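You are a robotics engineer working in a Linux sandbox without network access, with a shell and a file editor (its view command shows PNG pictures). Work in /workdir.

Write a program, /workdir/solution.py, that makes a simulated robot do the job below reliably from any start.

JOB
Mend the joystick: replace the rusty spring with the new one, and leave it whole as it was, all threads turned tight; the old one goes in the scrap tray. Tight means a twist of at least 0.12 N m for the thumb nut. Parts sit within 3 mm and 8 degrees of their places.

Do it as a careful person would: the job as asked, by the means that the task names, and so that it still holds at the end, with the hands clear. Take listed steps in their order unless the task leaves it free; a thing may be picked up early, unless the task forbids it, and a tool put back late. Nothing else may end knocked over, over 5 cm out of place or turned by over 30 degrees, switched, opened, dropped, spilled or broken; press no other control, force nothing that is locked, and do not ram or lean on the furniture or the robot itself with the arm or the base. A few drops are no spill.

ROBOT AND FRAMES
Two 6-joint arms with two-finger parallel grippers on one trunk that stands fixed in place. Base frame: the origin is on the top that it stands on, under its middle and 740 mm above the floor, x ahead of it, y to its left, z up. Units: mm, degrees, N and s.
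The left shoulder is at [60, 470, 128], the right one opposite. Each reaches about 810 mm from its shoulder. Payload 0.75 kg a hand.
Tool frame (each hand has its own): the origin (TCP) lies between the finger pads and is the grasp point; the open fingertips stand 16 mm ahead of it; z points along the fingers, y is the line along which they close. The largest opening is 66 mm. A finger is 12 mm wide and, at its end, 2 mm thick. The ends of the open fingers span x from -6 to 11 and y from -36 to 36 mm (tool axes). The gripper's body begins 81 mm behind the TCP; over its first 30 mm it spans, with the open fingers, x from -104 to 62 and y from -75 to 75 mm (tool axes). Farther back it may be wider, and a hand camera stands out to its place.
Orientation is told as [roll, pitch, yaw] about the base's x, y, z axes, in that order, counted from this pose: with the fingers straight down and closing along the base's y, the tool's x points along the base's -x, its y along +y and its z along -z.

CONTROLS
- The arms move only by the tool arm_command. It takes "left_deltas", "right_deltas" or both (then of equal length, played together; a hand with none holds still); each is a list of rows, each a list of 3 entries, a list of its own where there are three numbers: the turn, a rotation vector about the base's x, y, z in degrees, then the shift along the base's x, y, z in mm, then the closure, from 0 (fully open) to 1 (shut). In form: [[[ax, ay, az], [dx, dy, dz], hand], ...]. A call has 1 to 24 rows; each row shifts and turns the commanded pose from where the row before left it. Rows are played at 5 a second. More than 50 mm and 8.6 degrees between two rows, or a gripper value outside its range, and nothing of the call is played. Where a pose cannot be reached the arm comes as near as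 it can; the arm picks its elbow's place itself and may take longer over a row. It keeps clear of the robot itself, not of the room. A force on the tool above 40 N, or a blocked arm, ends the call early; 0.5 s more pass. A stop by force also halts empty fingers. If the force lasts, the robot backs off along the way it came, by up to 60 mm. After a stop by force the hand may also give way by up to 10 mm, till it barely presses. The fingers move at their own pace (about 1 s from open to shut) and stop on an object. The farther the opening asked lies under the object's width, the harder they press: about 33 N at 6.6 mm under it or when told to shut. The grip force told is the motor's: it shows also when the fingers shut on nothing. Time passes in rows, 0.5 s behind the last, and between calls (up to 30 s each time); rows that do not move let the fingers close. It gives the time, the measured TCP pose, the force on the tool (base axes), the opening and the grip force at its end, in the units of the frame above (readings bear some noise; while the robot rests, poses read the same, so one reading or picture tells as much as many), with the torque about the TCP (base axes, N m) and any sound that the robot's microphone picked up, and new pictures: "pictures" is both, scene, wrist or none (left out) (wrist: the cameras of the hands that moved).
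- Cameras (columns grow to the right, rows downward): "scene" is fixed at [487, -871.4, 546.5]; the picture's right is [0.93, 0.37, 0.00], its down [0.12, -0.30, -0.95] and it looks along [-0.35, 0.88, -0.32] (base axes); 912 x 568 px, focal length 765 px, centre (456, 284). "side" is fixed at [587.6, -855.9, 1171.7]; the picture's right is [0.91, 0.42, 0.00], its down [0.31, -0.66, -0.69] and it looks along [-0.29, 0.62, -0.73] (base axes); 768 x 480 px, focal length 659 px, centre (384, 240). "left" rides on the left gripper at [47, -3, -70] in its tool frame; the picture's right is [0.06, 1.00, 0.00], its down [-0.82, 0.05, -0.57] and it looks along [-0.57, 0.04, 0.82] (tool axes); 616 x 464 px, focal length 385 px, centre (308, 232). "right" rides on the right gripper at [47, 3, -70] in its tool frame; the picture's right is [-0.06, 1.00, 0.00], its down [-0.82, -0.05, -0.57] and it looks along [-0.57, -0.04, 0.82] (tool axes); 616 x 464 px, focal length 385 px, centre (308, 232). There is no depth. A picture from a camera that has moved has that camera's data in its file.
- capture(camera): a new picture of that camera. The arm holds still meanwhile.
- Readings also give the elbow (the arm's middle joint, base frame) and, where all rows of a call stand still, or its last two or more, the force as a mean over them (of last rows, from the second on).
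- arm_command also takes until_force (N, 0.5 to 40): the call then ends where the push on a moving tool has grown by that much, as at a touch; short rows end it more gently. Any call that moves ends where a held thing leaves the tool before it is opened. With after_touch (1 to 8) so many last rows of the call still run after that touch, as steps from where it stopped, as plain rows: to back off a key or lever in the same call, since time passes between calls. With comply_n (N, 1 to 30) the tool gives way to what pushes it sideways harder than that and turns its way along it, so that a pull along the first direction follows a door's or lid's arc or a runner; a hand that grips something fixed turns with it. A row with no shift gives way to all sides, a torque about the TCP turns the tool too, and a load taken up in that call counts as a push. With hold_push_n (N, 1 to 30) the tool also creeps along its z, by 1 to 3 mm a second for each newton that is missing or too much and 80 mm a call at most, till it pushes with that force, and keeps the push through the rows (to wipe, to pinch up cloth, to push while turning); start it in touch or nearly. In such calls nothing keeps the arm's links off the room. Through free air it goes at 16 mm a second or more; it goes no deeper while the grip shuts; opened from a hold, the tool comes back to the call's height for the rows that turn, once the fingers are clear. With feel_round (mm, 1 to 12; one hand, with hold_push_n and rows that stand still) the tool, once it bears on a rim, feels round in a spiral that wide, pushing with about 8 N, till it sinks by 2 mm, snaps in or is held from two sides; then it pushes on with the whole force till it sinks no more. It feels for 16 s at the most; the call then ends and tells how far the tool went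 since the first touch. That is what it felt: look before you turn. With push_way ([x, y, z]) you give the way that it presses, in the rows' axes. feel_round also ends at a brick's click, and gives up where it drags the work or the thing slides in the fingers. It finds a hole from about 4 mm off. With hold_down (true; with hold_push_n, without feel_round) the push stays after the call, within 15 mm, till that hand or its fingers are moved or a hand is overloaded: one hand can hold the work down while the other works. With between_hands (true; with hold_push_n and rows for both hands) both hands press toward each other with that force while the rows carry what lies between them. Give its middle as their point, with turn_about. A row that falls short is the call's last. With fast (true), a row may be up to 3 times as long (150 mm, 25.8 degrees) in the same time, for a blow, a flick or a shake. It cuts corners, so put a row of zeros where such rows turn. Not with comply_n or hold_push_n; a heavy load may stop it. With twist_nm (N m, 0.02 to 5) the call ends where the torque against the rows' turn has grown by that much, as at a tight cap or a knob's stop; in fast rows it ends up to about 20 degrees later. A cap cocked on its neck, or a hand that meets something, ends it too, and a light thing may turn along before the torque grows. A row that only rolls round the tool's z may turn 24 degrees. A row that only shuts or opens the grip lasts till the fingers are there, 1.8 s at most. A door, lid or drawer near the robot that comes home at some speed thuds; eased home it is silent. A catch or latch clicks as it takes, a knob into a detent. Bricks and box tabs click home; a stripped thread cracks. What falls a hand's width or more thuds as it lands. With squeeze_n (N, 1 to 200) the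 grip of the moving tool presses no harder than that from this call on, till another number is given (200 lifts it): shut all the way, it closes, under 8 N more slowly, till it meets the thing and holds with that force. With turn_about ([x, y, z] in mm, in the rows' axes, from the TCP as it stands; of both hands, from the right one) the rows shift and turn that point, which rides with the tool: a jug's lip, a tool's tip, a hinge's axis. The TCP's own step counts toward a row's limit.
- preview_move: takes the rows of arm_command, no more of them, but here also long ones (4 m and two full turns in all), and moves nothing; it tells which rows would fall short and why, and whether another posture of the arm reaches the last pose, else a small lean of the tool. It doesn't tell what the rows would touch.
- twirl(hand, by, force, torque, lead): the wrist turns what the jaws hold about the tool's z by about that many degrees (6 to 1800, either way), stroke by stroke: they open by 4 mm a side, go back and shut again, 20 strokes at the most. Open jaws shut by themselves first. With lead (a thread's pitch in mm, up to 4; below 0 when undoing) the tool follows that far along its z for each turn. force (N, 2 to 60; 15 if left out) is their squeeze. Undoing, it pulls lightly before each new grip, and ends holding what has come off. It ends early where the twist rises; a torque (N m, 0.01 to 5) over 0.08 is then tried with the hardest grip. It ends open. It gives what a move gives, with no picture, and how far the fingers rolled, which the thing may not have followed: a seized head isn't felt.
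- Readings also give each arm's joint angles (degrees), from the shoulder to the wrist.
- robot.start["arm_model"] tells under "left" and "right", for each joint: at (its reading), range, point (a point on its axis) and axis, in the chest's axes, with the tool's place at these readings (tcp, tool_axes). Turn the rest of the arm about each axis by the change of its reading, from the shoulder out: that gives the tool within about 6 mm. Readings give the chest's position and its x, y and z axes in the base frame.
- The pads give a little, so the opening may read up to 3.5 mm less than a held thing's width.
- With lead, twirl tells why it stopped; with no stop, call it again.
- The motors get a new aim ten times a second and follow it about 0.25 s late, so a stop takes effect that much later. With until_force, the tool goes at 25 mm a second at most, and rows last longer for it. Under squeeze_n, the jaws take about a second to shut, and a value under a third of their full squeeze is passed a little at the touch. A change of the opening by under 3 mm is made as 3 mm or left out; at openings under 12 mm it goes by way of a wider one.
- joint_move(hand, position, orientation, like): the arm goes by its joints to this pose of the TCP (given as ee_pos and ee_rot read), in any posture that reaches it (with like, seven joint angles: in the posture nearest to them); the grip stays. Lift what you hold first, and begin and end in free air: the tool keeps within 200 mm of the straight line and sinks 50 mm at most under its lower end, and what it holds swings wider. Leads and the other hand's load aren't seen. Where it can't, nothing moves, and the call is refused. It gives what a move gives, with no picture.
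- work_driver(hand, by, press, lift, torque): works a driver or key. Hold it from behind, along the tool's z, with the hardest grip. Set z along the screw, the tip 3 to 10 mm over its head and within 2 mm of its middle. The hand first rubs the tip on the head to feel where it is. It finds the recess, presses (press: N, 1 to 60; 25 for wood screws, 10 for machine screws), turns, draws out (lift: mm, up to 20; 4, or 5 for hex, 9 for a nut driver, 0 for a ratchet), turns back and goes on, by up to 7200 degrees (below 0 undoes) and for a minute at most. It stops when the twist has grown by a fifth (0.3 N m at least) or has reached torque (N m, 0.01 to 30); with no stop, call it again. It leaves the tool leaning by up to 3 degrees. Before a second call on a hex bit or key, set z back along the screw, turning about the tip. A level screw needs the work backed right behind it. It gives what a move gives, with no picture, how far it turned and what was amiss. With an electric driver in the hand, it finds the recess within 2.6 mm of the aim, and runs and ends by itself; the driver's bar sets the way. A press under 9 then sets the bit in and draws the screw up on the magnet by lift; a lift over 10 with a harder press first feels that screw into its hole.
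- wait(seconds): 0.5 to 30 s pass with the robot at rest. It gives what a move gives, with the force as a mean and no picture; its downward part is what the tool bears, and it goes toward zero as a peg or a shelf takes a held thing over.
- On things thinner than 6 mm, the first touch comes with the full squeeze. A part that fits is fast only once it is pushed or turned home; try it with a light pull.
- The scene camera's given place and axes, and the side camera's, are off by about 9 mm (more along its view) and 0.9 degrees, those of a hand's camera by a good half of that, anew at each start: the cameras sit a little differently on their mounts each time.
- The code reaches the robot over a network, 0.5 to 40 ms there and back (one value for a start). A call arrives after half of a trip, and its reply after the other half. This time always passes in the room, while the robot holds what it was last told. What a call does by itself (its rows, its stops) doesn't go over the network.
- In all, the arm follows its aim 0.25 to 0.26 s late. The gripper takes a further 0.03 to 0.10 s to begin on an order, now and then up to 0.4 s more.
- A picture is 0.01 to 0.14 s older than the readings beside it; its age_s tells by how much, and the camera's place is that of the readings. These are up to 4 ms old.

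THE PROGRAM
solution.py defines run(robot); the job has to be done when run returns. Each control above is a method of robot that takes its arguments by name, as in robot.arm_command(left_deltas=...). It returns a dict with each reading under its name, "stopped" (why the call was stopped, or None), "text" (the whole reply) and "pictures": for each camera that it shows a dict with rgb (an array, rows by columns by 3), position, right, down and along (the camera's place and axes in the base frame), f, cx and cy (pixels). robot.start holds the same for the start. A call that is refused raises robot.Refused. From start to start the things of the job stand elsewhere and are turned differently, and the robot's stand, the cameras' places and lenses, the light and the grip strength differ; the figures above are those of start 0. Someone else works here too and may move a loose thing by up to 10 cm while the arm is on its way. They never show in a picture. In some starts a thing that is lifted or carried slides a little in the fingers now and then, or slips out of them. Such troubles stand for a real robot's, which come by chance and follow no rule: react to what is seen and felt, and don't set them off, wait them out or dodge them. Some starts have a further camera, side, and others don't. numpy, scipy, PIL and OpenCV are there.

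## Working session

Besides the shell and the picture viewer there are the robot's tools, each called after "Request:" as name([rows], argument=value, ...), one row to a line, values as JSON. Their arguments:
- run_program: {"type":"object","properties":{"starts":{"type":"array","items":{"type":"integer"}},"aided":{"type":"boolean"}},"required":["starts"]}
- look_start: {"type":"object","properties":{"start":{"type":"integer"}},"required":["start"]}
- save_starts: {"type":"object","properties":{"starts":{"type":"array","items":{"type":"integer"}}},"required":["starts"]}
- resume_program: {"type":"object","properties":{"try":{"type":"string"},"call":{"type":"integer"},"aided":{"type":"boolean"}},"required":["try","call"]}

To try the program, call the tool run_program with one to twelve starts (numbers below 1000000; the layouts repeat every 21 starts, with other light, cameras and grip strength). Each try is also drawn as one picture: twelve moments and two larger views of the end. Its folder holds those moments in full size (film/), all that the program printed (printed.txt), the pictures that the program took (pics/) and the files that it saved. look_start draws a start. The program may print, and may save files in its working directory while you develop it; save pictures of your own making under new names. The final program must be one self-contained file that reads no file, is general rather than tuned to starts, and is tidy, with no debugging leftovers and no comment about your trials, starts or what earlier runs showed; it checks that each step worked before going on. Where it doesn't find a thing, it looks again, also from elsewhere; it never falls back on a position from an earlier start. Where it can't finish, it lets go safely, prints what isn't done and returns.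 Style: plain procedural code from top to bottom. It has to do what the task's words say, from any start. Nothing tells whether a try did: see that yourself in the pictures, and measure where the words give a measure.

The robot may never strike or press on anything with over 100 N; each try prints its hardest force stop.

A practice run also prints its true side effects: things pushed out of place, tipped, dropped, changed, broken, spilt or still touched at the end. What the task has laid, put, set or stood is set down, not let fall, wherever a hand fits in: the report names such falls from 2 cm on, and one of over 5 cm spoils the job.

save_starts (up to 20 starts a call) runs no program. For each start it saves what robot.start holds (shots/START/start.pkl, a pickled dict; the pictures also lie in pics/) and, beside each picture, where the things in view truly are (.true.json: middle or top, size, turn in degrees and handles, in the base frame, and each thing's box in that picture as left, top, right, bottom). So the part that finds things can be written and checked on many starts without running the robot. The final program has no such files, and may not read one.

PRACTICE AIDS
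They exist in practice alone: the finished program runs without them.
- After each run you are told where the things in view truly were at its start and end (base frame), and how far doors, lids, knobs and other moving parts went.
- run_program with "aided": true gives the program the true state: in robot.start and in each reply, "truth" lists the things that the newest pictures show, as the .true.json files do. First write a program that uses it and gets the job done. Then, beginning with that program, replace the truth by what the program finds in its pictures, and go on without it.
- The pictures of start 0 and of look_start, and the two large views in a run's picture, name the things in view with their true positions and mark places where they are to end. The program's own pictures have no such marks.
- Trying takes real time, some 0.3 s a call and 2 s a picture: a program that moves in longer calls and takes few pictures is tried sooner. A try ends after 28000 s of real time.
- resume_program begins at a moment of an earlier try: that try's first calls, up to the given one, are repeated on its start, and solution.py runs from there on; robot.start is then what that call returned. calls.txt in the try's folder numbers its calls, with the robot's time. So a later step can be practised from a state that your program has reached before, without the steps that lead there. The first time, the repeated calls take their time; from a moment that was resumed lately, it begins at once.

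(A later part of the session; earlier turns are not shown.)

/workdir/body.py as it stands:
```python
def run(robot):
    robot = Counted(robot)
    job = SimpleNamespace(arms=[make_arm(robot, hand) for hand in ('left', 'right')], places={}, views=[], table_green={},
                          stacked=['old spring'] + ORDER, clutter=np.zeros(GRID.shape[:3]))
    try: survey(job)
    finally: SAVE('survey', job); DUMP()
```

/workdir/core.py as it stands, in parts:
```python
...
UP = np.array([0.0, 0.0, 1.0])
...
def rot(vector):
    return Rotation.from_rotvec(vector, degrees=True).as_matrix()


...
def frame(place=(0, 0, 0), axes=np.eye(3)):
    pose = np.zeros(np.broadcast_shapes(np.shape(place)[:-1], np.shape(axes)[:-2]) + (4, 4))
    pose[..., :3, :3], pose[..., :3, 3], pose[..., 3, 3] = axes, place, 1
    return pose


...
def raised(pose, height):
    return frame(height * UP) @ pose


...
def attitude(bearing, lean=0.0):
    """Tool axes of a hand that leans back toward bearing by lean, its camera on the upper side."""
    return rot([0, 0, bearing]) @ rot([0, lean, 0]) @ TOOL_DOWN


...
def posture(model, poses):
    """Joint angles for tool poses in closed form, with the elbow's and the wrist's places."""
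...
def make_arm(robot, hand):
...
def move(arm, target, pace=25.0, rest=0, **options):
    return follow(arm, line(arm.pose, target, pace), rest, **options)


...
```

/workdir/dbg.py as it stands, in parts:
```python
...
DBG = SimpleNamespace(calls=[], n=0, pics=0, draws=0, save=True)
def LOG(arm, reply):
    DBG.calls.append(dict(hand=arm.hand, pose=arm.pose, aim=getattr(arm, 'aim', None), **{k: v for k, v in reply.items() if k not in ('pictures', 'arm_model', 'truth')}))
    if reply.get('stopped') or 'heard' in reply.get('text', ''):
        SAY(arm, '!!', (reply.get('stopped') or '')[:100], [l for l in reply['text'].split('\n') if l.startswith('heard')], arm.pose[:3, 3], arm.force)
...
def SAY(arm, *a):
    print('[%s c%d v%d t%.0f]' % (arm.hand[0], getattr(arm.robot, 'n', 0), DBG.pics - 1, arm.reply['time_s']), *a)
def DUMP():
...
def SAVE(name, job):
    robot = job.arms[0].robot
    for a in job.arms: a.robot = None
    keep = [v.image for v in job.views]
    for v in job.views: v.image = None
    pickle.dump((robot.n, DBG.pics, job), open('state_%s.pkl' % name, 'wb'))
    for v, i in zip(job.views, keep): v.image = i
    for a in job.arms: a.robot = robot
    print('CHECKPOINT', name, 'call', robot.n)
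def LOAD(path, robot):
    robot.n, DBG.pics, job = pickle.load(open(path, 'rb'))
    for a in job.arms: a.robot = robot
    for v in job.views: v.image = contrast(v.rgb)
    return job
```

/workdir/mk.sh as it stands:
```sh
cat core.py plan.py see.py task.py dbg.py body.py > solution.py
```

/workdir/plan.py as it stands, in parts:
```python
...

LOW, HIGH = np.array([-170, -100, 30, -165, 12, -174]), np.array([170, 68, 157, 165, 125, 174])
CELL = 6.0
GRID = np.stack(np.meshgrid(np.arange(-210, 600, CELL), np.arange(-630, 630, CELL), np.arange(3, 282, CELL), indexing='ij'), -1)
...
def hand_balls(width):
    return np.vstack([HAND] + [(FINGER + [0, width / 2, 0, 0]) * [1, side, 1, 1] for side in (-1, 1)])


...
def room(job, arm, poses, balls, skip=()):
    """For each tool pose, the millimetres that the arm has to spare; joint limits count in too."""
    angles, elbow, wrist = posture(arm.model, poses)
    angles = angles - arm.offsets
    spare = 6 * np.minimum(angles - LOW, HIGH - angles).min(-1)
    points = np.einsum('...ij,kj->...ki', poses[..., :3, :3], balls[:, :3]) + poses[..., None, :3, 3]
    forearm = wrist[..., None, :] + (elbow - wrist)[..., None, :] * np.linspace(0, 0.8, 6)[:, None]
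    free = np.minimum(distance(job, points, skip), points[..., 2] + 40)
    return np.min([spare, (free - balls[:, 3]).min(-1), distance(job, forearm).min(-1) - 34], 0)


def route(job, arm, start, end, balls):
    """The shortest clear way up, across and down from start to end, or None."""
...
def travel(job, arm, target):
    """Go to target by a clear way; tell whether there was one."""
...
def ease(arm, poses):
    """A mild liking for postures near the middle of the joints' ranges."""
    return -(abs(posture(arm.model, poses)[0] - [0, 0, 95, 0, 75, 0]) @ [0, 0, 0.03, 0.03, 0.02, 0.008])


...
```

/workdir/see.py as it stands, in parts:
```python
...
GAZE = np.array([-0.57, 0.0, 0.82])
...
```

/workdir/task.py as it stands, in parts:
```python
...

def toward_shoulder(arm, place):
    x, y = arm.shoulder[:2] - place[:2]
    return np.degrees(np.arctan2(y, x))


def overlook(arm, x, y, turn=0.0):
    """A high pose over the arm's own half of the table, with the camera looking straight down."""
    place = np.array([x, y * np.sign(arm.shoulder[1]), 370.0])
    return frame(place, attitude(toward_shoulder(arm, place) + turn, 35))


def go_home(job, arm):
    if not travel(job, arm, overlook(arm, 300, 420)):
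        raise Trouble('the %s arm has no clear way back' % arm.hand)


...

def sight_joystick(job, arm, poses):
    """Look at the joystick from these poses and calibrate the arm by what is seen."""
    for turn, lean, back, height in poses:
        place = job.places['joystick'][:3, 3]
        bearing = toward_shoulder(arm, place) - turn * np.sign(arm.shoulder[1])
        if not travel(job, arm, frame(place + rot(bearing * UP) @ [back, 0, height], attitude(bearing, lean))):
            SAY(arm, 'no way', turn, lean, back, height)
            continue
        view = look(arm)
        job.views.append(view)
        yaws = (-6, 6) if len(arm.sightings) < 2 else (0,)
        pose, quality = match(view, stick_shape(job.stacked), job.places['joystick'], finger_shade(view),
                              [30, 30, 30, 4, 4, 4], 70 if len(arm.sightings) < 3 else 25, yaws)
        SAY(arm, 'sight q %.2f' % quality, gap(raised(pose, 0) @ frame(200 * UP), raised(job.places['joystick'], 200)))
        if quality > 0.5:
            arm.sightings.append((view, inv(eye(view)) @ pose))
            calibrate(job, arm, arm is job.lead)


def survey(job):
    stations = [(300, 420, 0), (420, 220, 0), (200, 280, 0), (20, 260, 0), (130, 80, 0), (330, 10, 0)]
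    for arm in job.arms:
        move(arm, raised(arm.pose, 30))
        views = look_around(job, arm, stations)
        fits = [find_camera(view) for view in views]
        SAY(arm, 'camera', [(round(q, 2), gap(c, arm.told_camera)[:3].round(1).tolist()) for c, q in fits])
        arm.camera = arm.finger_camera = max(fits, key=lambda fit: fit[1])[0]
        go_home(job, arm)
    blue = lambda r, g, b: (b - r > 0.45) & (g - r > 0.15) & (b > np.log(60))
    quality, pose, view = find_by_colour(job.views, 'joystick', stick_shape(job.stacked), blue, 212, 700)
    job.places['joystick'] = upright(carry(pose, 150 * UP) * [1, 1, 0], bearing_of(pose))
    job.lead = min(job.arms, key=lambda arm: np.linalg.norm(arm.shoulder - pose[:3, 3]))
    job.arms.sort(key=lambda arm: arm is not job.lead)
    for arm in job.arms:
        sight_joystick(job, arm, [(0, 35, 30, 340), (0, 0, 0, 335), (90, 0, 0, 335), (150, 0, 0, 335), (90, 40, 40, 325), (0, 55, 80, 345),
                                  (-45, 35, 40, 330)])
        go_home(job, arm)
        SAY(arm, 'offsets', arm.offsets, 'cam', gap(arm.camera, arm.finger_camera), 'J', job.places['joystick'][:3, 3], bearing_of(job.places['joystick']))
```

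Request:
run_program(starts=[0,3,5,16])

```text
start 0: the program crashed; ended at 1 s after 1 calls; force stops 0; side effects: none; picture: runs/028_start0/film.png
truly, at the start (base frame, mm): new spring middle [247.0, -160.0, 15.0], turned 172.0 degrees; spring cup middle [150.0, 100.0, 88.0], turned 90.0 degrees; spacer collar middle [150.0, 100.0, 104.0], turned 90.0 degrees; hand rest middle [150.0, 100.0, 120.0], turned 90.0 degrees; rubber grip middle [150.0, 100.0, 158.0], turned 90.0 degrees; stick head middle [152.0, 100.0, 204.0], turned 90.0 degrees; thumb nut middle [150.0, 100.0, 229.0], turned 90.0 degrees; end cap middle [150.0, 100.0, 246.0], turned 90.0 degrees; rusty spring middle [150.0, 100.0, 65.0], turned 90.0 degrees; scrap top [220.0, 400.0, 4.0], turned 90.0 degrees; scrap tray middle [220.0, 400.0, 13.0], turned 90.0 degrees
truly, at the end (base frame, mm): new spring middle [247.0, -160.0, 15.0], turned 172.0 degrees; spring cup middle [150.0, 100.0, 88.0], turned 90.0 degrees; spacer collar middle [150.0, 100.0, 104.0], turned 90.0 degrees; hand rest middle [150.0, 100.0, 120.0], turned 90.0 degrees; rubber grip middle [150.0, 100.0, 158.0], turned 90.0 degrees; stick head middle [152.0, 100.0, 204.0], turned 90.0 degrees; thumb nut middle [150.0, 100.0, 229.0], turned 90.0 degrees; end cap middle [150.0, 100.0, 246.0], turned 90.0 degrees; rusty spring middle [150.0, 100.0, 65.0], turned 90.0 degrees; scrap top [220.0, 400.0, 4.0], turned 90.0 degrees; scrap tray middle [220.0, 400.0, 13.0], turned 90.0 degrees
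[l c1 v-1 t1] camera []
CHECKPOINT survey call 1
Traceback (most recent call last):
  File "solution.py", line 884, in run
    try: survey(job)
         ~~~~~~^^^^^
  File "solution.py", line 827, in survey
    arm.camera = arm.finger_camera = max(fits, key=lambda fit: fit[1])[0]
                                     ~~~^^^^^^^^^^^^^^^^^^^^^^^^^^^^^^
ValueError: max() iterable argument is empty

start 3: the program crashed; ended at 1 s after 1 calls; force stops 0; side effects: none; picture: runs/028_start3/film.png
truly, at the start (base frame, mm): new spring middle [97.0, 287.0, 15.0], turned -51.0 degrees; spring cup middle [100.0, 150.0, 88.0], turned -90.0 degrees; spacer collar middle [100.0, 150.0, 104.0], turned -90.0 degrees; hand rest middle [100.0, 150.0, 120.0], turned -90.0 degrees; rubber grip middle [100.0, 150.0, 158.0], turned -90.0 degrees; stick head middle [98.0, 150.0, 204.0], turned -90.0 degrees; thumb nut middle [100.0, 150.0, 229.0], turned -90.0 degrees; end cap middle [100.0, 150.0, 246.0], turned -90.0 degrees; rusty spring middle [100.0, 150.0, 65.0], turned -90.0 degrees; scrap top [30.0, -150.0, 4.0], turned -90.0 degrees; pliers middle [403.0, -393.0, 8.0], turned -75.0 degrees; joystick leaflet middle [389.0, 527.0, 133.0], turned -102.0 degrees; torch middle [550.0, -350.0, 22.0], turned -100.0 degrees; joystick base middle [100.0, 150.0, 123.0], turned -90.0 degrees
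truly, at the end (base frame, mm): new spring middle [97.0, 287.0, 15.0], turned -51.0 degrees; spring cup middle [100.0, 150.0, 88.0], turned -90.0 degrees; spacer collar middle [100.0, 150.0, 104.0], turned -90.0 degrees; hand rest middle [100.0, 150.0, 120.0], turned -90.0 degrees; rubber grip middle [100.0, 150.0, 158.0], turned -90.0 degrees; stick head middle [98.0, 150.0, 204.0], turned -90.0 degrees; thumb nut middle [100.0, 150.0, 229.0], turned -90.0 degrees; end cap middle [100.0, 150.0, 246.0], turned -90.0 degrees; rusty spring middle [100.0, 150.0, 65.0], turned -90.0 degrees; scrap top [30.0, -150.0, 4.0], turned -90.0 degrees; pliers middle [403.0, -393.0, 8.0], turned -75.0 degrees; joystick leaflet middle [389.0, 527.0, 133.0], turned -102.0 degrees; torch middle [550.0, -350.0, 22.0], turned -100.0 degrees; joystick base middle [100.0, 150.0, 123.0], turned -90.0 degrees
[l c1 v-1 t1] camera []
CHECKPOINT survey call 1
Traceback (most recent call last):
  File "solution.py", line 884, in run
    try: survey(job)
         ~~~~~~^^^^^
  File "solution.py", line 827, in survey
    arm.camera = arm.finger_camera = max(fits, key=lambda fit: fit[1])[0]
                                     ~~~^^^^^^^^^^^^^^^^^^^^^^^^^^^^^^
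ValueError: max() iterable argument is empty

start 5: the program crashed; ended at 1 s after 1 calls; force stops 0; side effects: none; picture: runs/028_start5/film.png
truly, at the start (base frame, mm): new spring middle [14.0, 248.0, 15.0], turned -48.0 degrees; spring cup middle [150.0, 50.0, 88.0], turned -90.0 degrees; spacer collar middle [150.0, 50.0, 104.0], turned -90.0 degrees; hand rest middle [150.0, 50.0, 120.0], turned -90.0 degrees; rubber grip middle [150.0, 50.0, 158.0], turned -90.0 degrees; stick head middle [148.0, 50.0, 204.0], turned -90.0 degrees; thumb nut middle [150.0, 50.0, 229.0], turned -90.0 degrees; end cap middle [150.0, 50.0, 246.0], turned -90.0 degrees; rusty spring middle [150.0, 50.0, 65.0], turned -90.0 degrees; scrap top [80.0, -250.0, 4.0], turned -90.0 degrees; joystick leaflet middle [383.0, 339.0, 133.0], turned -89.0 degrees; pliers middle [453.0, -493.0, 8.0], turned -75.0 degrees; joystick base middle [150.0, 50.0, 123.0], turned -90.0 degrees; torch middle [600.0, -450.0, 22.0], turned -100.0 degrees; scrap tray middle [80.0, -250.0, 13.0], turned -90.0 degrees
truly, at the end (base frame, mm): new spring middle [14.0, 248.0, 15.0], turned -48.0 degrees; spring cup middle [150.0, 50.0, 88.0], turned -90.0 degrees; spacer collar middle [150.0, 50.0, 104.0], turned -90.0 degrees; hand rest middle [150.0, 50.0, 120.0], turned -90.0 degrees; rubber grip middle [150.0, 50.0, 158.0], turned -90.0 degrees; stick head middle [148.0, 50.0, 204.0], turned -90.0 degrees; thumb nut middle [150.0, 50.0, 229.0], turned -90.0 degrees; end cap middle [150.0, 50.0, 246.0], turned -90.0 degrees; rusty spring middle [150.0, 50.0, 65.0], turned -90.0 degrees; scrap top [80.0, -250.0, 4.0], turned -90.0 degrees; pliers middle [453.0, -493.0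, 8.0], turned -75.0 degrees; joystick leaflet middle [383.0, 339.0, 133.0], turned -89.0 degrees; torch middle [600.0, -450.0, 22.0], turned -100.0 degrees; joystick base middle [150.0, 50.0, 123.0], turned -90.0 degrees; scrap tray middle [80.0, -250.0, 13.0], turned -90.0 degrees
[l c1 v-1 t1] camera []
CHECKPOINT survey call 1
Traceback (most recent call last):
  File "solution.py", line 884, in run
    try: survey(job)
         ~~~~~~^^^^^
  File "solution.py", line 827, in survey
    arm.camera = arm.finger_camera = max(fits, key=lambda fit: fit[1])[0]
                                     ~~~^^^^^^^^^^^^^^^^^^^^^^^^^^^^^^
ValueError: max() iterable argument is empty

start 16: the program crashed; ended at 1 s after 1 calls; force stops 0; side effects: none; picture: runs/028_start16/film.png
truly, at the start (base frame, mm): new spring middle [23.0, 99.0, 15.0], turned 114.0 degrees; spring cup middle [150.0, 100.0, 88.0], turned -90.0 degrees; spacer collar middle [150.0, 100.0, 104.0], turned -90.0 degrees; hand rest middle [150.0, 100.0, 120.0], turned -90.0 degrees; rubber grip middle [150.0, 100.0, 158.0], turned -90.0 degrees; stick head middle [148.0, 100.0, 204.0], turned -90.0 degrees; thumb nut middle [150.0, 100.0, 229.0], turned -90.0 degrees; end cap middle [150.0, 100.0, 246.0], turned -90.0 degrees; rusty spring middle [150.0, 100.0, 65.0], turned -90.0 degrees; scrap top [80.0, -200.0, 4.0], turned -90.0 degrees; pliers middle [453.0, -443.0, 8.0], turned -75.0 degrees; joystick leaflet middle [419.0, 481.0, 133.0], turned -98.0 degrees; joystick base middle [150.0, 100.0, 123.0], turned -90.0 degrees; torch middle [600.0, -400.0, 22.0], turned -100.0 degrees
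truly, at the end (base frame, mm): new spring middle [23.0, 99.0, 15.0], turned 114.0 degrees; spring cup middle [150.0, 100.0, 88.0], turned -90.0 degrees; spacer collar middle [150.0, 100.0, 104.0], turned -90.0 degrees; hand rest middle [150.0, 100.0, 120.0], turned -90.0 degrees; rubber grip middle [150.0, 100.0, 158.0], turned -90.0 degrees; stick head middle [148.0, 100.0, 204.0], turned -90.0 degrees; thumb nut middle [150.0, 100.0, 229.0], turned -90.0 degrees; end cap middle [150.0, 100.0, 246.0], turned -90.0 degrees; rusty spring middle [150.0, 100.0, 65.0], turned -90.0 degrees; scrap top [80.0, -200.0, 4.0], turned -90.0 degrees; pliers middle [453.0, -443.0, 8.0], turned -75.0 degrees; joystick leaflet middle [419.0, 481.0, 133.0], turned -98.0 degrees; torch middle [600.0, -400.0, 22.0], turned -100.0 degrees; joystick base middle [150.0, 100.0, 123.0], turned -90.0 degrees
[l c1 v-1 t1] camera []
CHECKPOINT survey call 1
Traceback (most recent call last):
  File "solution.py", line 884, in run
    try: survey(job)
         ~~~~~~^^^^^
  File "solution.py", line 827, in survey
    arm.camera = arm.finger_camera = max(fits, key=lambda fit: fit[1])[0]
                                     ~~~^^^^^^^^^^^^^^^^^^^^^^^^^^^^^^
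ValueError: max() iterable argument is empty
```

```bash
cd /workdir && cat > off.py <<'E'
import json,glob,pickle,time
for f in ('core','plan','see','task','dbg'): exec(open(f'/workdir/{f}.py').read())
LOG=lambda *a:None
DBG.save=False
def arms_of(s):
    rb=SimpleNamespace(start=pickle.load(open(f'/workdir/shots/{s}/start.pkl','rb')))
    return [make_arm(rb,h) for h in('left','right')]
def load(run,name='survey'):
    return LOAD(f'/workdir/runs/{run}/state_{name}.pkl',SimpleNamespace())
E
cat > tmp/t6.py <<'E'
exec(open('/workdir/off.py').read())
job=SimpleNamespace(arms=arms_of(3),places={},clutter=np.zeros(GRID.shape[:3]),stacked=[])
for arm in job.arms:
    print(arm.shoulder, room(job,arm,raised(arm.pose,30),hand_balls(66)), arm.angles)
    for x,y,t in [(300, 420, 0), (420, 220, 0), (200, 280, 0), (20, 260, 0), (130, 80, 0), (330, 10, 0)]:
        p=overlook(arm,x,y,t); print(room(job,arm,p,hand_balls(66)),posture(arm.model,p)[0])
E
python tmp/t6.py
```

```text
[ 60. 470.   0.] 8.46560585317684 [ 35.1 -17.8  81.5   0.  117.3  35. ]
-36.0 [  11.8  -38.1  101.9   -0.    81.3 -180. ]
-36.0 [ 34.8  -3.4  73.4  -0.   75.  180. ]
-36.0 [  53.6  -39.7  102.6    0.    82.1 -180. ]
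-36.0 [100.8 -43.3 104.1   0.   84.2 180. ]
-36.0 [  79.8  -11.5   82.1   -0.    74.4 -180. ]
-36.0 [ 59.6  19.1  42.8  -0.   83.1 180. ]
[  60. -470.    0.] 56.77567355621704 [ -0.1 -19.   91.1  -0.1 109.    0.3]
-36.0 [  11.8  -38.1  101.9   -0.    81.3 -180. ]
-36.0 [  34.8   -3.4   73.4   -0.    75.  -180. ]
-36.0 [ 53.6 -39.7 102.6   0.   82.1 180. ]
-36.0 [100.8 -43.3 104.1   0.   84.2 180. ]
-36.0 [  79.8  -11.5   82.    -0.    74.4 -180. ]
-36.0 [ 59.6  19.1  42.8   0.   83.2 180. ]
```

```bash
cd /workdir && python - <<'E'
p=open('plan.py').read()
p=p.replace("np.array([-170, -100, 30, -165, 12, -174]), np.array([170, 68, 157, 165, 125, 174])","np.array([-172, -102, 25, -170, 10, -174]), np.array([172, 69, 158, 170, 126, 174])")
p=p.replace("spare = 6 * np.minimum(","spare = 20 * np.minimum(")
p=p.replace('''    return -(abs(posture(arm.model, poses)[0] - [0, 0, 95, 0, 75, 0]) @ [0, 0, 0.03, 0.03, 0.02, 0.008])
''','''    angles = posture(arm.model, poses)[0] - arm.offsets
    cramped = np.maximum(8 - np.minimum(angles - LOW, HIGH - angles), 0).sum(-1)
    return -2 * cramped - abs(angles - [0, 0, 95, 0, 75, 0]) @ [0, 0, 0.03, 0.03, 0.02, 0.008]
''')
open('plan.py','w').write(p)
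t=open('task.py').read()
t=t.replace('''def toward_shoulder(arm, place):
    x, y = arm.shoulder[:2] - place[:2]
    return np.degrees(np.arctan2(y, x))
''','''def off_shoulder(arm, place, turn):
    """The bearing from place to the arm's shoulder, turned by so much toward the robot's front."""
    x, y = arm.shoulder[:2] - place[:2]
    return np.degrees(np.arctan2(y, x)) - turn * np.sign(arm.shoulder[1])
''').replace("turn=0.0):\n    \"\"\"A high","turn=50):\n    \"\"\"A high").replace("toward_shoulder(arm, place) + turn","off_shoulder(arm, place, turn)").replace("toward_shoulder(arm, place) - turn * np.sign(arm.shoulder[1])","off_shoulder(arm, place, turn)")
t=t.replace("[(300, 420, 0), (420, 220, 0), (200, 280, 0), (20, 260, 0), (130, 80, 0), (330, 10, 0)]","[(300, 420, 80), (420, 220, 80), (200, 280, 50), (20, 260, 30), (130, 80, 60), (330, 10, 30)]")
t=t.replace("        move(arm, raised(arm.pose, 30))\n","")
t=t.replace("[(0, 35, 30, 340), (0, 0, 0, 335), (90, 0, 0, 335), (150, 0, 0, 335), (90, 40, 40, 325), (0, 55, 80, 345),\n                                  (-45, 35, 40, 330)]","[(60, 35, 30, 340), (30, 0, 0, 335), (100, 0, 0, 335), (170, 0, 0, 335), (100, 40, 40, 335), (25, 55, 80, 350),\n                                  (-50, 35, 40, 335)]")
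open('task.py','w').write(t)
d=open('dbg.py').read()
d=d.replace("arm.reply['time_s']), *a)","arm.reply['time_s']), *a, file=OUT, flush=True)").replace("def LOG(","import sys, os\nOUT = sys.stdout if os.getcwd() == '/workdir' and 'robot_link' not in sys.argv[0] else open('log.txt', 'w')\ndef LOG(").replace("print('CHECKPOINT', name, 'call', robot.n)","print('CHECKPOINT', name, 'call', robot.n, file=OUT)")
open('dbg.py','w').write(d)
E
cat > tmp/t6.py <<'E'
exec(open('/workdir/off.py').read())
job=SimpleNamespace(arms=arms_of(0),places={},clutter=np.zeros(GRID.shape[:3]),stacked=[])
for arm in job.arms:
    last=arm.pose
    for x,y,t in [(300, 420, 80), (420, 220, 80), (200, 280, 50), (20, 260, 30), (130, 80, 60), (330, 10, 30),(300,420,50)]:
        p=overlook(arm,x,y,t); r=route(job,arm,last,p,hand_balls(66)); last=p; print(room(job,arm,p,hand_balls(66)).round(),posture(arm.model,p)[0],r is not None and (len(r),room(job,arm,r,hand_balls(66)).min().round()))
    for place in ([150,100,0],[100,150,0]):
      print([int(room(job,arm,frame(place + rot(off_shoulder(arm,np.array(place),turn) * UP) @ [back, 0, height], attitude(off_shoulder(arm,np.array(place),turn), lean)),hand_balls(66))) for turn, lean, back, height in [(60, 35, 30, 340), (30, 0, 0, 335), (100, 0, 0, 335), (170, 0, 0, 335), (100, 40, 40, 335), (25, 55, 80, 350),(-50, 35, 40, 335)]])
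E
python tmp/t6.py; sh mk.sh
```

```text
76.0 [-14.8 -16.9  87.2  37.5 115.5  88.3] (20, np.float64(38.0))
76.0 [ 19.7  24.2  34.4  40.3 118.1 105.6] (11, np.float64(76.0))
76.0 [ 25.2 -28.9  96.5  35.  101.8 112.3] (11, np.float64(76.0))
76.0 [ 74.2 -38.6 102.   28.7  94.7 131.5] (9, np.float64(76.0))
76.0 [ 63.5   2.7  66.1  34.4  99.8 113.2] (10, np.float64(76.0))
76.0 [ 52.1  26.2  31.   20.5  93.5 149.2] (12, np.float64(76.0))
76.0 [-15.3 -27.5  95.6  34.7 100.8 113. ] (19, np.float64(76.0))
[46, 37, 38, 38, 19, 30, 41]
[46, 38, 38, 38, 42, 30, 41]
76.0 [-14.8 -16.9  87.2  37.5 115.5  88.3] (20, np.float64(26.0))
76.0 [ 19.7  24.2  34.4  40.4 118.1 105.6] (11, np.float64(76.0))
76.0 [ 25.2 -28.9  96.5  35.  101.8 112.3] (11, np.float64(76.0))
76.0 [ 74.2 -38.6 102.1  28.7  94.7 131.5] (9, np.float64(76.0))
76.0 [ 63.5   2.7  66.1  34.4  99.8 113.2] (10, np.float64(76.0))
76.0 [ 52.1  26.2  30.9  20.5  93.6 149.2] (12, np.float64(76.0))
76.0 [-15.3 -27.5  95.6  34.7 100.8 113. ] (19, np.float64(76.0))
[-274, -274, -274, -274, -274, 30, -274]
[-274, -274, -274, -274, -274, 30, -274]
```

```bash
cd /workdir && python - <<'E'
t=open('task.py').read()
a=t.index("    for turn, lean, back, height in poses"); b=t.index("            SAY(arm, 'no way'")
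t=t[:a]+'''    for turn, lean in poses:
        place = job.places['joystick'][:3, 3]
        if not travel(job, arm, watching(place + 140 * UP, off_shoulder(arm, place, turn), lean, height)):
'''+t[b:]
t=t.replace("SAY(arm, 'no way', turn, lean, back, height)","SAY(arm, 'no way', turn, lean, height)").replace("def sight_joystick(job, arm, poses):","def sight_joystick(job, arm, poses, height):")
a=t.index("[(60, 35, 30, 340)"); b=t.index("        go_home(job, arm)\n        SAY(arm, 'offsets'")
t=t[:a]+"[(40, 55), (180, 0), (120, 0), (30, 0), (80, 35), (-45, 60), (-140, 0)], 345)\n"+t[b:]
t=t.replace("def go_home(",'''def watching(point, bearing, lean, height):
    """The tool's pose at that height from which the camera looks at point."""
    gaze = attitude(bearing, lean) @ GAZE
    return frame(point + gaze * (height - point[2]) / gaze[2], attitude(bearing, lean))


def go_home(''')
open('task.py','w').write(t)
E
cat > tmp/t6.py <<'E'
exec(open('/workdir/off.py').read())
job=SimpleNamespace(arms=arms_of(0),places={},clutter=np.zeros(GRID.shape[:3]),stacked=[])
for arm in job.arms:
    for place in np.array([[150,100,0],[100,150,0],[150,150,0]]):
      print([int(room(job,arm,watching(place+140*UP,off_shoulder(arm,place,turn),lean,345),hand_balls(66))) for turn, lean in [(40, 55), (180, 0), (120, 0), (30, 0), (80, 35), (-45, 60), (-140, 0),(25,70),(55,70),(-30,70),(180,-10),(150,-10),(-150,-10)]])
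E
python tmp/t6.py; sh mk.sh
```

```text
[25, 48, 48, -275, 51, 11, 48, -14, -14, -14, 47, 47, 47]
[25, 48, 48, -275, 51, 11, 48, -14, -14, -14, 47, 47, 47]
[25, 48, 48, -275, 51, 11, 48, -14, -14, -14, 47, 47, 47]
[25, -27, -274, -274, -274, -7, -274, -14, -14, -14, 47, 32, 47]
[25, -274, -274, -274, -274, -32, -274, -14, -14, -26, 47, -11, 47]
[25, -274, -274, -274, -274, -32, -274, -14, -14, -14, 47, -2, -2]
```

```bash
cd /workdir && sed -i 's/\[(40, 55), (180, 0), (120, 0), (30, 0), (80, 35), (-45, 60), (-140, 0)\], 345)/[(35, 52), (80, 35), (110, 0), (150, -15), (180, -5), (-150, -20), (-35, 52)], 345)/' task.py && sh mk.sh
```

```text
(no output)
```

Request:
run_program(starts=[0,3,5])

```text
start 0: the program ran to its end; ended at 170 s after 105 calls; force stops 0; side effects: none; picture: runs/029_start0/film.png
truly, at the start (base frame, mm): new spring middle [247.0, -160.0, 15.0], turned 172.0 degrees; spring cup middle [150.0, 100.0, 88.0], turned 90.0 degrees; spacer collar middle [150.0, 100.0, 104.0], turned 90.0 degrees; hand rest middle [150.0, 100.0, 120.0], turned 90.0 degrees; rubber grip middle [150.0, 100.0, 158.0], turned 90.0 degrees; stick head middle [152.0, 100.0, 204.0], turned 90.0 degrees; thumb nut middle [150.0, 100.0, 229.0], turned 90.0 degrees; end cap middle [150.0, 100.0, 246.0], turned 90.0 degrees; rusty spring middle [150.0, 100.0, 65.0], turned 90.0 degrees; scrap top [220.0, 400.0, 4.0], turned 90.0 degrees; scrap tray middle [220.0, 400.0, 13.0], turned 90.0 degrees
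truly, at the end (base frame, mm): new spring middle [247.0, -160.0, 15.0], turned 172.0 degrees; spring cup middle [150.0, 100.0, 88.0], turned 90.0 degrees; spacer collar middle [150.0, 100.0, 104.0], turned 90.0 degrees; hand rest middle [150.0, 100.0, 120.0], turned 90.0 degrees; rubber grip middle [150.0, 100.0, 158.0], turned 90.0 degrees; stick head middle [152.0, 100.0, 204.0], turned 90.0 degrees; thumb nut middle [150.0, 100.0, 229.0], turned 90.0 degrees; end cap middle [150.0, 100.0, 246.0], turned 90.0 degrees; rusty spring middle [150.0, 100.0, 65.0], turned 90.0 degrees; scrap top [220.0, 400.0, 4.0], turned 90.0 degrees; scrap tray middle [220.0, 400.0, 13.0], turned 90.0 degrees

start 3: the program ran to its end; ended at 154 s after 95 calls; force stops 0; side effects: none; picture: runs/029_start3/film.png
truly, at the start (base frame, mm): new spring middle [97.0, 287.0, 15.0], turned -51.0 degrees; spring cup middle [100.0, 150.0, 88.0], turned -90.0 degrees; spacer collar middle [100.0, 150.0, 104.0], turned -90.0 degrees; hand rest middle [100.0, 150.0, 120.0], turned -90.0 degrees; rubber grip middle [100.0, 150.0, 158.0], turned -90.0 degrees; stick head middle [98.0, 150.0, 204.0], turned -90.0 degrees; thumb nut middle [100.0, 150.0, 229.0], turned -90.0 degrees; end cap middle [100.0, 150.0, 246.0], turned -90.0 degrees; rusty spring middle [100.0, 150.0, 65.0], turned -90.0 degrees; scrap top [30.0, -150.0, 4.0], turned -90.0 degrees; pliers middle [403.0, -393.0, 8.0], turned -75.0 degrees; joystick leaflet middle [389.0, 527.0, 133.0], turned -102.0 degrees; torch middle [550.0, -350.0, 22.0], turned -100.0 degrees; joystick base middle [100.0, 150.0, 123.0], turned -90.0 degrees
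truly, at the end (base frame, mm): new spring middle [97.0, 287.0, 15.0], turned -51.0 degrees; spring cup middle [100.0, 150.0, 88.0], turned -90.0 degrees; spacer collar middle [100.0, 150.0, 104.0], turned -90.0 degrees; hand rest middle [100.0, 150.0, 120.0], turned -90.0 degrees; rubber grip middle [100.0, 150.0, 158.0], turned -90.0 degrees; stick head middle [98.0, 150.0, 204.0], turned -90.0 degrees; thumb nut middle [100.0, 150.0, 229.0], turned -90.0 degrees; end cap middle [100.0, 150.0, 246.0], turned -90.0 degrees; rusty spring middle [100.0, 150.0, 65.0], turned -90.0 degrees; scrap top [30.0, -150.0, 4.0], turned -90.0 degrees; joystick leaflet middle [389.0, 527.0, 133.0], turned -102.0 degrees; pliers middle [403.0, -393.0, 8.0], turned -75.0 degrees; torch middle [550.0, -350.0, 22.0], turned -100.0 degrees

start 5: the program ran to its end; ended at 169 s after 104 calls; force stops 0; side effects: none; picture: runs/029_start5/film.png
truly, at the start (base frame, mm): new spring middle [14.0, 248.0, 15.0], turned -48.0 degrees; spring cup middle [150.0, 50.0, 88.0], turned -90.0 degrees; spacer collar middle [150.0, 50.0, 104.0], turned -90.0 degrees; hand rest middle [150.0, 50.0, 120.0], turned -90.0 degrees; rubber grip middle [150.0, 50.0, 158.0], turned -90.0 degrees; stick head middle [148.0, 50.0, 204.0], turned -90.0 degrees; thumb nut middle [150.0, 50.0, 229.0], turned -90.0 degrees; end cap middle [150.0, 50.0, 246.0], turned -90.0 degrees; rusty spring middle [150.0, 50.0, 65.0], turned -90.0 degrees; scrap top [80.0, -250.0, 4.0], turned -90.0 degrees; joystick leaflet middle [383.0, 339.0, 133.0], turned -89.0 degrees; pliers middle [453.0, -493.0, 8.0], turned -75.0 degrees; joystick base middle [150.0, 50.0, 123.0], turned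 -90.0 degrees; torch middle [600.0, -450.0, 22.0], turned -100.0 degrees; scrap tray middle [80.0, -250.0, 13.0], turned -90.0 degrees
truly, at the end (base frame, mm): new spring middle [14.0, 248.0, 15.0], turned -48.0 degrees; spring cup middle [150.0, 50.0, 88.0], turned -90.0 degrees; spacer collar middle [150.0, 50.0, 104.0], turned -90.0 degrees; hand rest middle [150.0, 50.0, 120.0], turned -90.0 degrees; rubber grip middle [150.0, 50.0, 158.0], turned -90.0 degrees; stick head middle [148.0, 50.0, 204.0], turned -90.0 degrees; thumb nut middle [150.0, 50.0, 229.0], turned -90.0 degrees; end cap middle [150.0, 50.0, 246.0], turned -90.0 degrees; rusty spring middle [150.0, 50.0, 65.0], turned -90.0 degrees; scrap top [80.0, -250.0, 4.0], turned -90.0 degrees; joystick leaflet middle [383.0, 339.0, 133.0], turned -89.0 degrees; pliers middle [453.0, -493.0, 8.0], turned -75.0 degrees
```

```bash
cd /workdir; for d in runs/029*; do echo $d; cut -c1-200 $d/log.txt; done
```

```text
runs/029_start0
[l c20 v5 t26] camera [(np.float64(0.95), [1.5, -0.9, 7.6]), (np.float64(0.96), [1.4, -1.0, 7.9]), (np.float64(0.99), [1.5, -0.9, 7.8]), (np.float64(0.87), [1.4, -1.0, 7.6]), (np.float64(0.98), [1.4, 
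[r c43 v11 t59] camera [(np.float64(0.71), [1.5, -0.4, -4.2]), (np.float64(0.79), [1.4, -0.3, -3.7]), (np.float64(0.71), [1.3, -0.3, -3.6]), (np.float64(0.71), [1.4, -0.3, -3.7]), (np.float64(0.76), [
[l c46 v11 t33] colour joystick [160.8  97.5   0. ] q 0.41 [182.7 108.8  -4.4] 92.44538056775139
[r c46 v11 t66] colour joystick [147.   72.8   0. ] q 0.96 [146.9  82.4 -11.6] 88.43356127498893
[l c50 v12 t73] sight q 0.95 [ 11.7  21.9 -25.8   4.7  -4.6   1.1]
[l c54 v13 t78] sight q 0.98 [-2.  -3.1 -1.  -0.3 -2.2  0.5]
[l c57 v14 t82] sight q 0.92 [ 1.2 -0.6  0.2 -0.6  0.6  0. ]
[l c60 v15 t86] sight q 0.88 [-0.9 -1.5 -0.8 -0.1  0.9  0.2]
[l c63 v16 t90] sight q 0.82 [ 1.9  0.  -0.2 -0.1 -0.2  0. ]
[l c66 v17 t94] sight q 0.82 [-1.9 -0.4 -3.7  0.4 -0.2  0. ]
[l c71 v18 t102] sight q 0.94 [-1.  -0.5  1.9 -0.   0.8 -0.1]
[l c78 v18 t121] offsets [-0.   0.1 -0.5  6.7  0.8 -0.5] cam [ 2.6 -0.2 -0.7 -0.4 -0.2  0.1] J [133.9  89.5   0. ] 87.52380837887837
[r c82 v19 t127] sight q 0.99 [10.9  4.9 -5.6 -1.6  2.5  1.7]
[r c82 v19 t127] no way 80 35 345
[r c82 v19 t127] no way 110 0 345
[r c87 v20 t136] sight q 0.98 [17.5 -0.3  2.3 -0.1 -0.6  3.1]
[r c90 v21 t139] sight q 0.90 [-3.6  6.6 -0.7 -0.3 -0.   4.1]
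[r c93 v22 t143] sight q 0.80 [-3.9  9.7 -2.1 -0.3  0.1  4. ]
[r c98 v23 t152] sight q 0.98 [ 0.2 12.7  1.5  0.2  0.   4. ]
[r c105 v23 t170] offsets [ 1.8 -0.1 -0.1  0.2 -0.7 -2.6] cam [ 1.9 -0.5 -2.2 -0.6 -0.3 -0.2] J [133.9  89.5   0. ] 87.52380837887837
CHECKPOINT survey call 105
runs/029_start3
[l c20 v5 t26] camera [(np.float64(0.92), [2.4, -5.0, 2.3]), (np.float64(0.91), [2.2, -5.2, 2.5]), (np.float64(0.91), [2.3, -5.2, 2.3]), (np.float64(0.81), [2.2, -5.1, 2.5]), (np.float64(0.94), [2.2, 
[r c43 v11 t59] camera [(np.float64(0.9), [-5.6, 1.9, 8.5]), (np.float64(0.99), [-5.6, 2.0, 8.7]), (np.float64(1.0), [-5.6, 1.9, 8.6]), (np.float64(0.98), [-5.6, 1.8, 8.6]), (np.float64(0.96), [-5.7, 
[l c46 v11 t33] colour joystick [ 85.8 149.2   0. ] q 0.92 [ 87.  135.3  -1.1] -92.47432229617463
[l c50 v12 t72] sight q 0.91 [11.3  3.1  2.6 -2.3 -0.5  1.5]
[l c53 v13 t76] sight q 0.97 [ 1.8  1.6 -0.9  0.2  0.  -0.1]
[l c56 v14 t81] sight q 0.90 [ 2.4  1.  -4.2  0.9 -0.3 -0. ]
[l c59 v15 t85] sight q 0.86 [-0.5 -2.2 -2.4 -0.2 -0.3 -0.1]
[l c62 v16 t89] sight q 0.89 [ 2.4 -3.9  2.4 -0.5 -0.7  0.1]
[l c65 v17 t93] sight q 0.82 [-0.9  0.3  0.4  0.4 -0.   0.1]
[l c70 v18 t102] sight q 0.94 [-1.   0.7  1.2 -0.4 -0.4  0.2]
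[l c77 v18 t120] offsets [-0.   0.4 -1.2 -2.   1.4  3.1] cam [ 0.7  0.1 -1.4  0.8  0.4 -0.2] J [102.7 150.1   0. ] -88.83369060657485
[r c82 v19 t128] sight q 0.93 [-3.8 -9.2  4.3 -1.6  3.  -2.3]
[r c82 v19 t128] no way 80 35 345
[r c82 v19 t128] no way 110 0 345
[r c82 v19 t128] no way 150 -15 345
[r c87 v20 t138] sight q 0.87 [-0.9  2.6  2.   0.8  0.4 -0.6]
[r c90 v21 t142] sight q 0.89 [-2.  -1.2 -1.2  0.3  0.2 -0.3]
[r c90 v21 t142] no way -35 52 345
[r c95 v21 t154] offsets [ 0.7  1.2 -1.3 -1.1 -0.5 -3. ] cam [ 0.2 -0.  -0.9  0.1  0.4 -0.2] J [102.7 150.1   0. ] -88.83369060657485
CHECKPOINT survey call 95
runs/029_start5
[l c20 v5 t26] camera [(np.float64(0.96), [1.1, 0.3, 0.6]), (np.float64(1.0), [1.1, 0.1, 0.6]), (np.float64(0.93), [1.1, 0.3, 0.8]), (np.float64(0.96), [1.1, 0.1, 0.7]), (np.float64(1.0), [1.0, 0.1, 0
[r c43 v11 t59] camera [(np.float64(0.96), [2.0, 0.4, -3.8]), (np.float64(1.0), [2.0, 0.5, -3.7]), (np.float64(0.99), [2.1, 0.4, -3.7]), (np.float64(0.97), [2.1, 0.5, -3.8]), (np.float64(0.97), [2.0, 
[l c46 v11 t33] colour joystick [147.4  60.9   0. ] q 0.90 [134.2  61.8   2.5] 91.00486342140128
[l c50 v12 t72] sight q 0.82 [ 1.9 -6.3  4.8 -0.   3.8 -0. ]
[l c53 v13 t77] sight q 0.81 [ 3.2  1.2  2.5 -0.1  0.1 -0.3]
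[l c56 v14 t81] sight q 0.92 [ 1.5 -1.3 -0.3 -0.3 -0.1 -0. ]
[l c59 v15 t85] sight q 0.89 [ 1.3 -3.   0.5 -0.3 -0.   0.2]
[l c62 v16 t89] sight q 0.90 [-1.7  0.2 -0.1 -0.3  0.2  0. ]
[l c65 v17 t92] sight q 0.74 [-1.6 -1.8 -3.   0.1 -0.1  0.2]
[l c70 v18 t102] sight q 0.91 [-1.  -0.5  1.6  0.   0.3  0.1]
[l c77 v18 t120] offsets [-0.   0.8 -0.7 -2.4 -0.8 -2. ] cam [ 1.6  0.4 -1.4  0.2  0.4  0.2] J [160.6  50.9   0. ] 90.59974792802643
[r c81 v19 t126] sight q 0.53 [-14.8   0.3   0.1  -0.9   0.4  -3. ]
[r c81 v19 t126] no way 80 35 345
[r c81 v19 t126] no way 110 0 345
[r c86 v20 t135] sight q 0.83 [ 6.3 -3.2 -4.5  0.4  1.3 -4.2]
[r c89 v21 t138] sight q 0.87 [ 1.7  2.7  1.6  0.8 -0.3 -2.8]
[r c92 v22 t142] sight q 0.81 [ 2.3 -0.3  0.3  0.1  0.1 -2.1]
[r c97 v23 t151] sight q 0.82 [-2.1 -0.8  2.   1.   0.5 -2.1]
[r c104 v23 t169] offsets [-1.3  0.4 -0.3  0.1  0.5 -3.9] cam [ 0.8  0.  -1.   0.1  0.1 -0.2] J [160.6  50.9   0. ] 90.59974792802643
CHECKPOINT survey call 104
```

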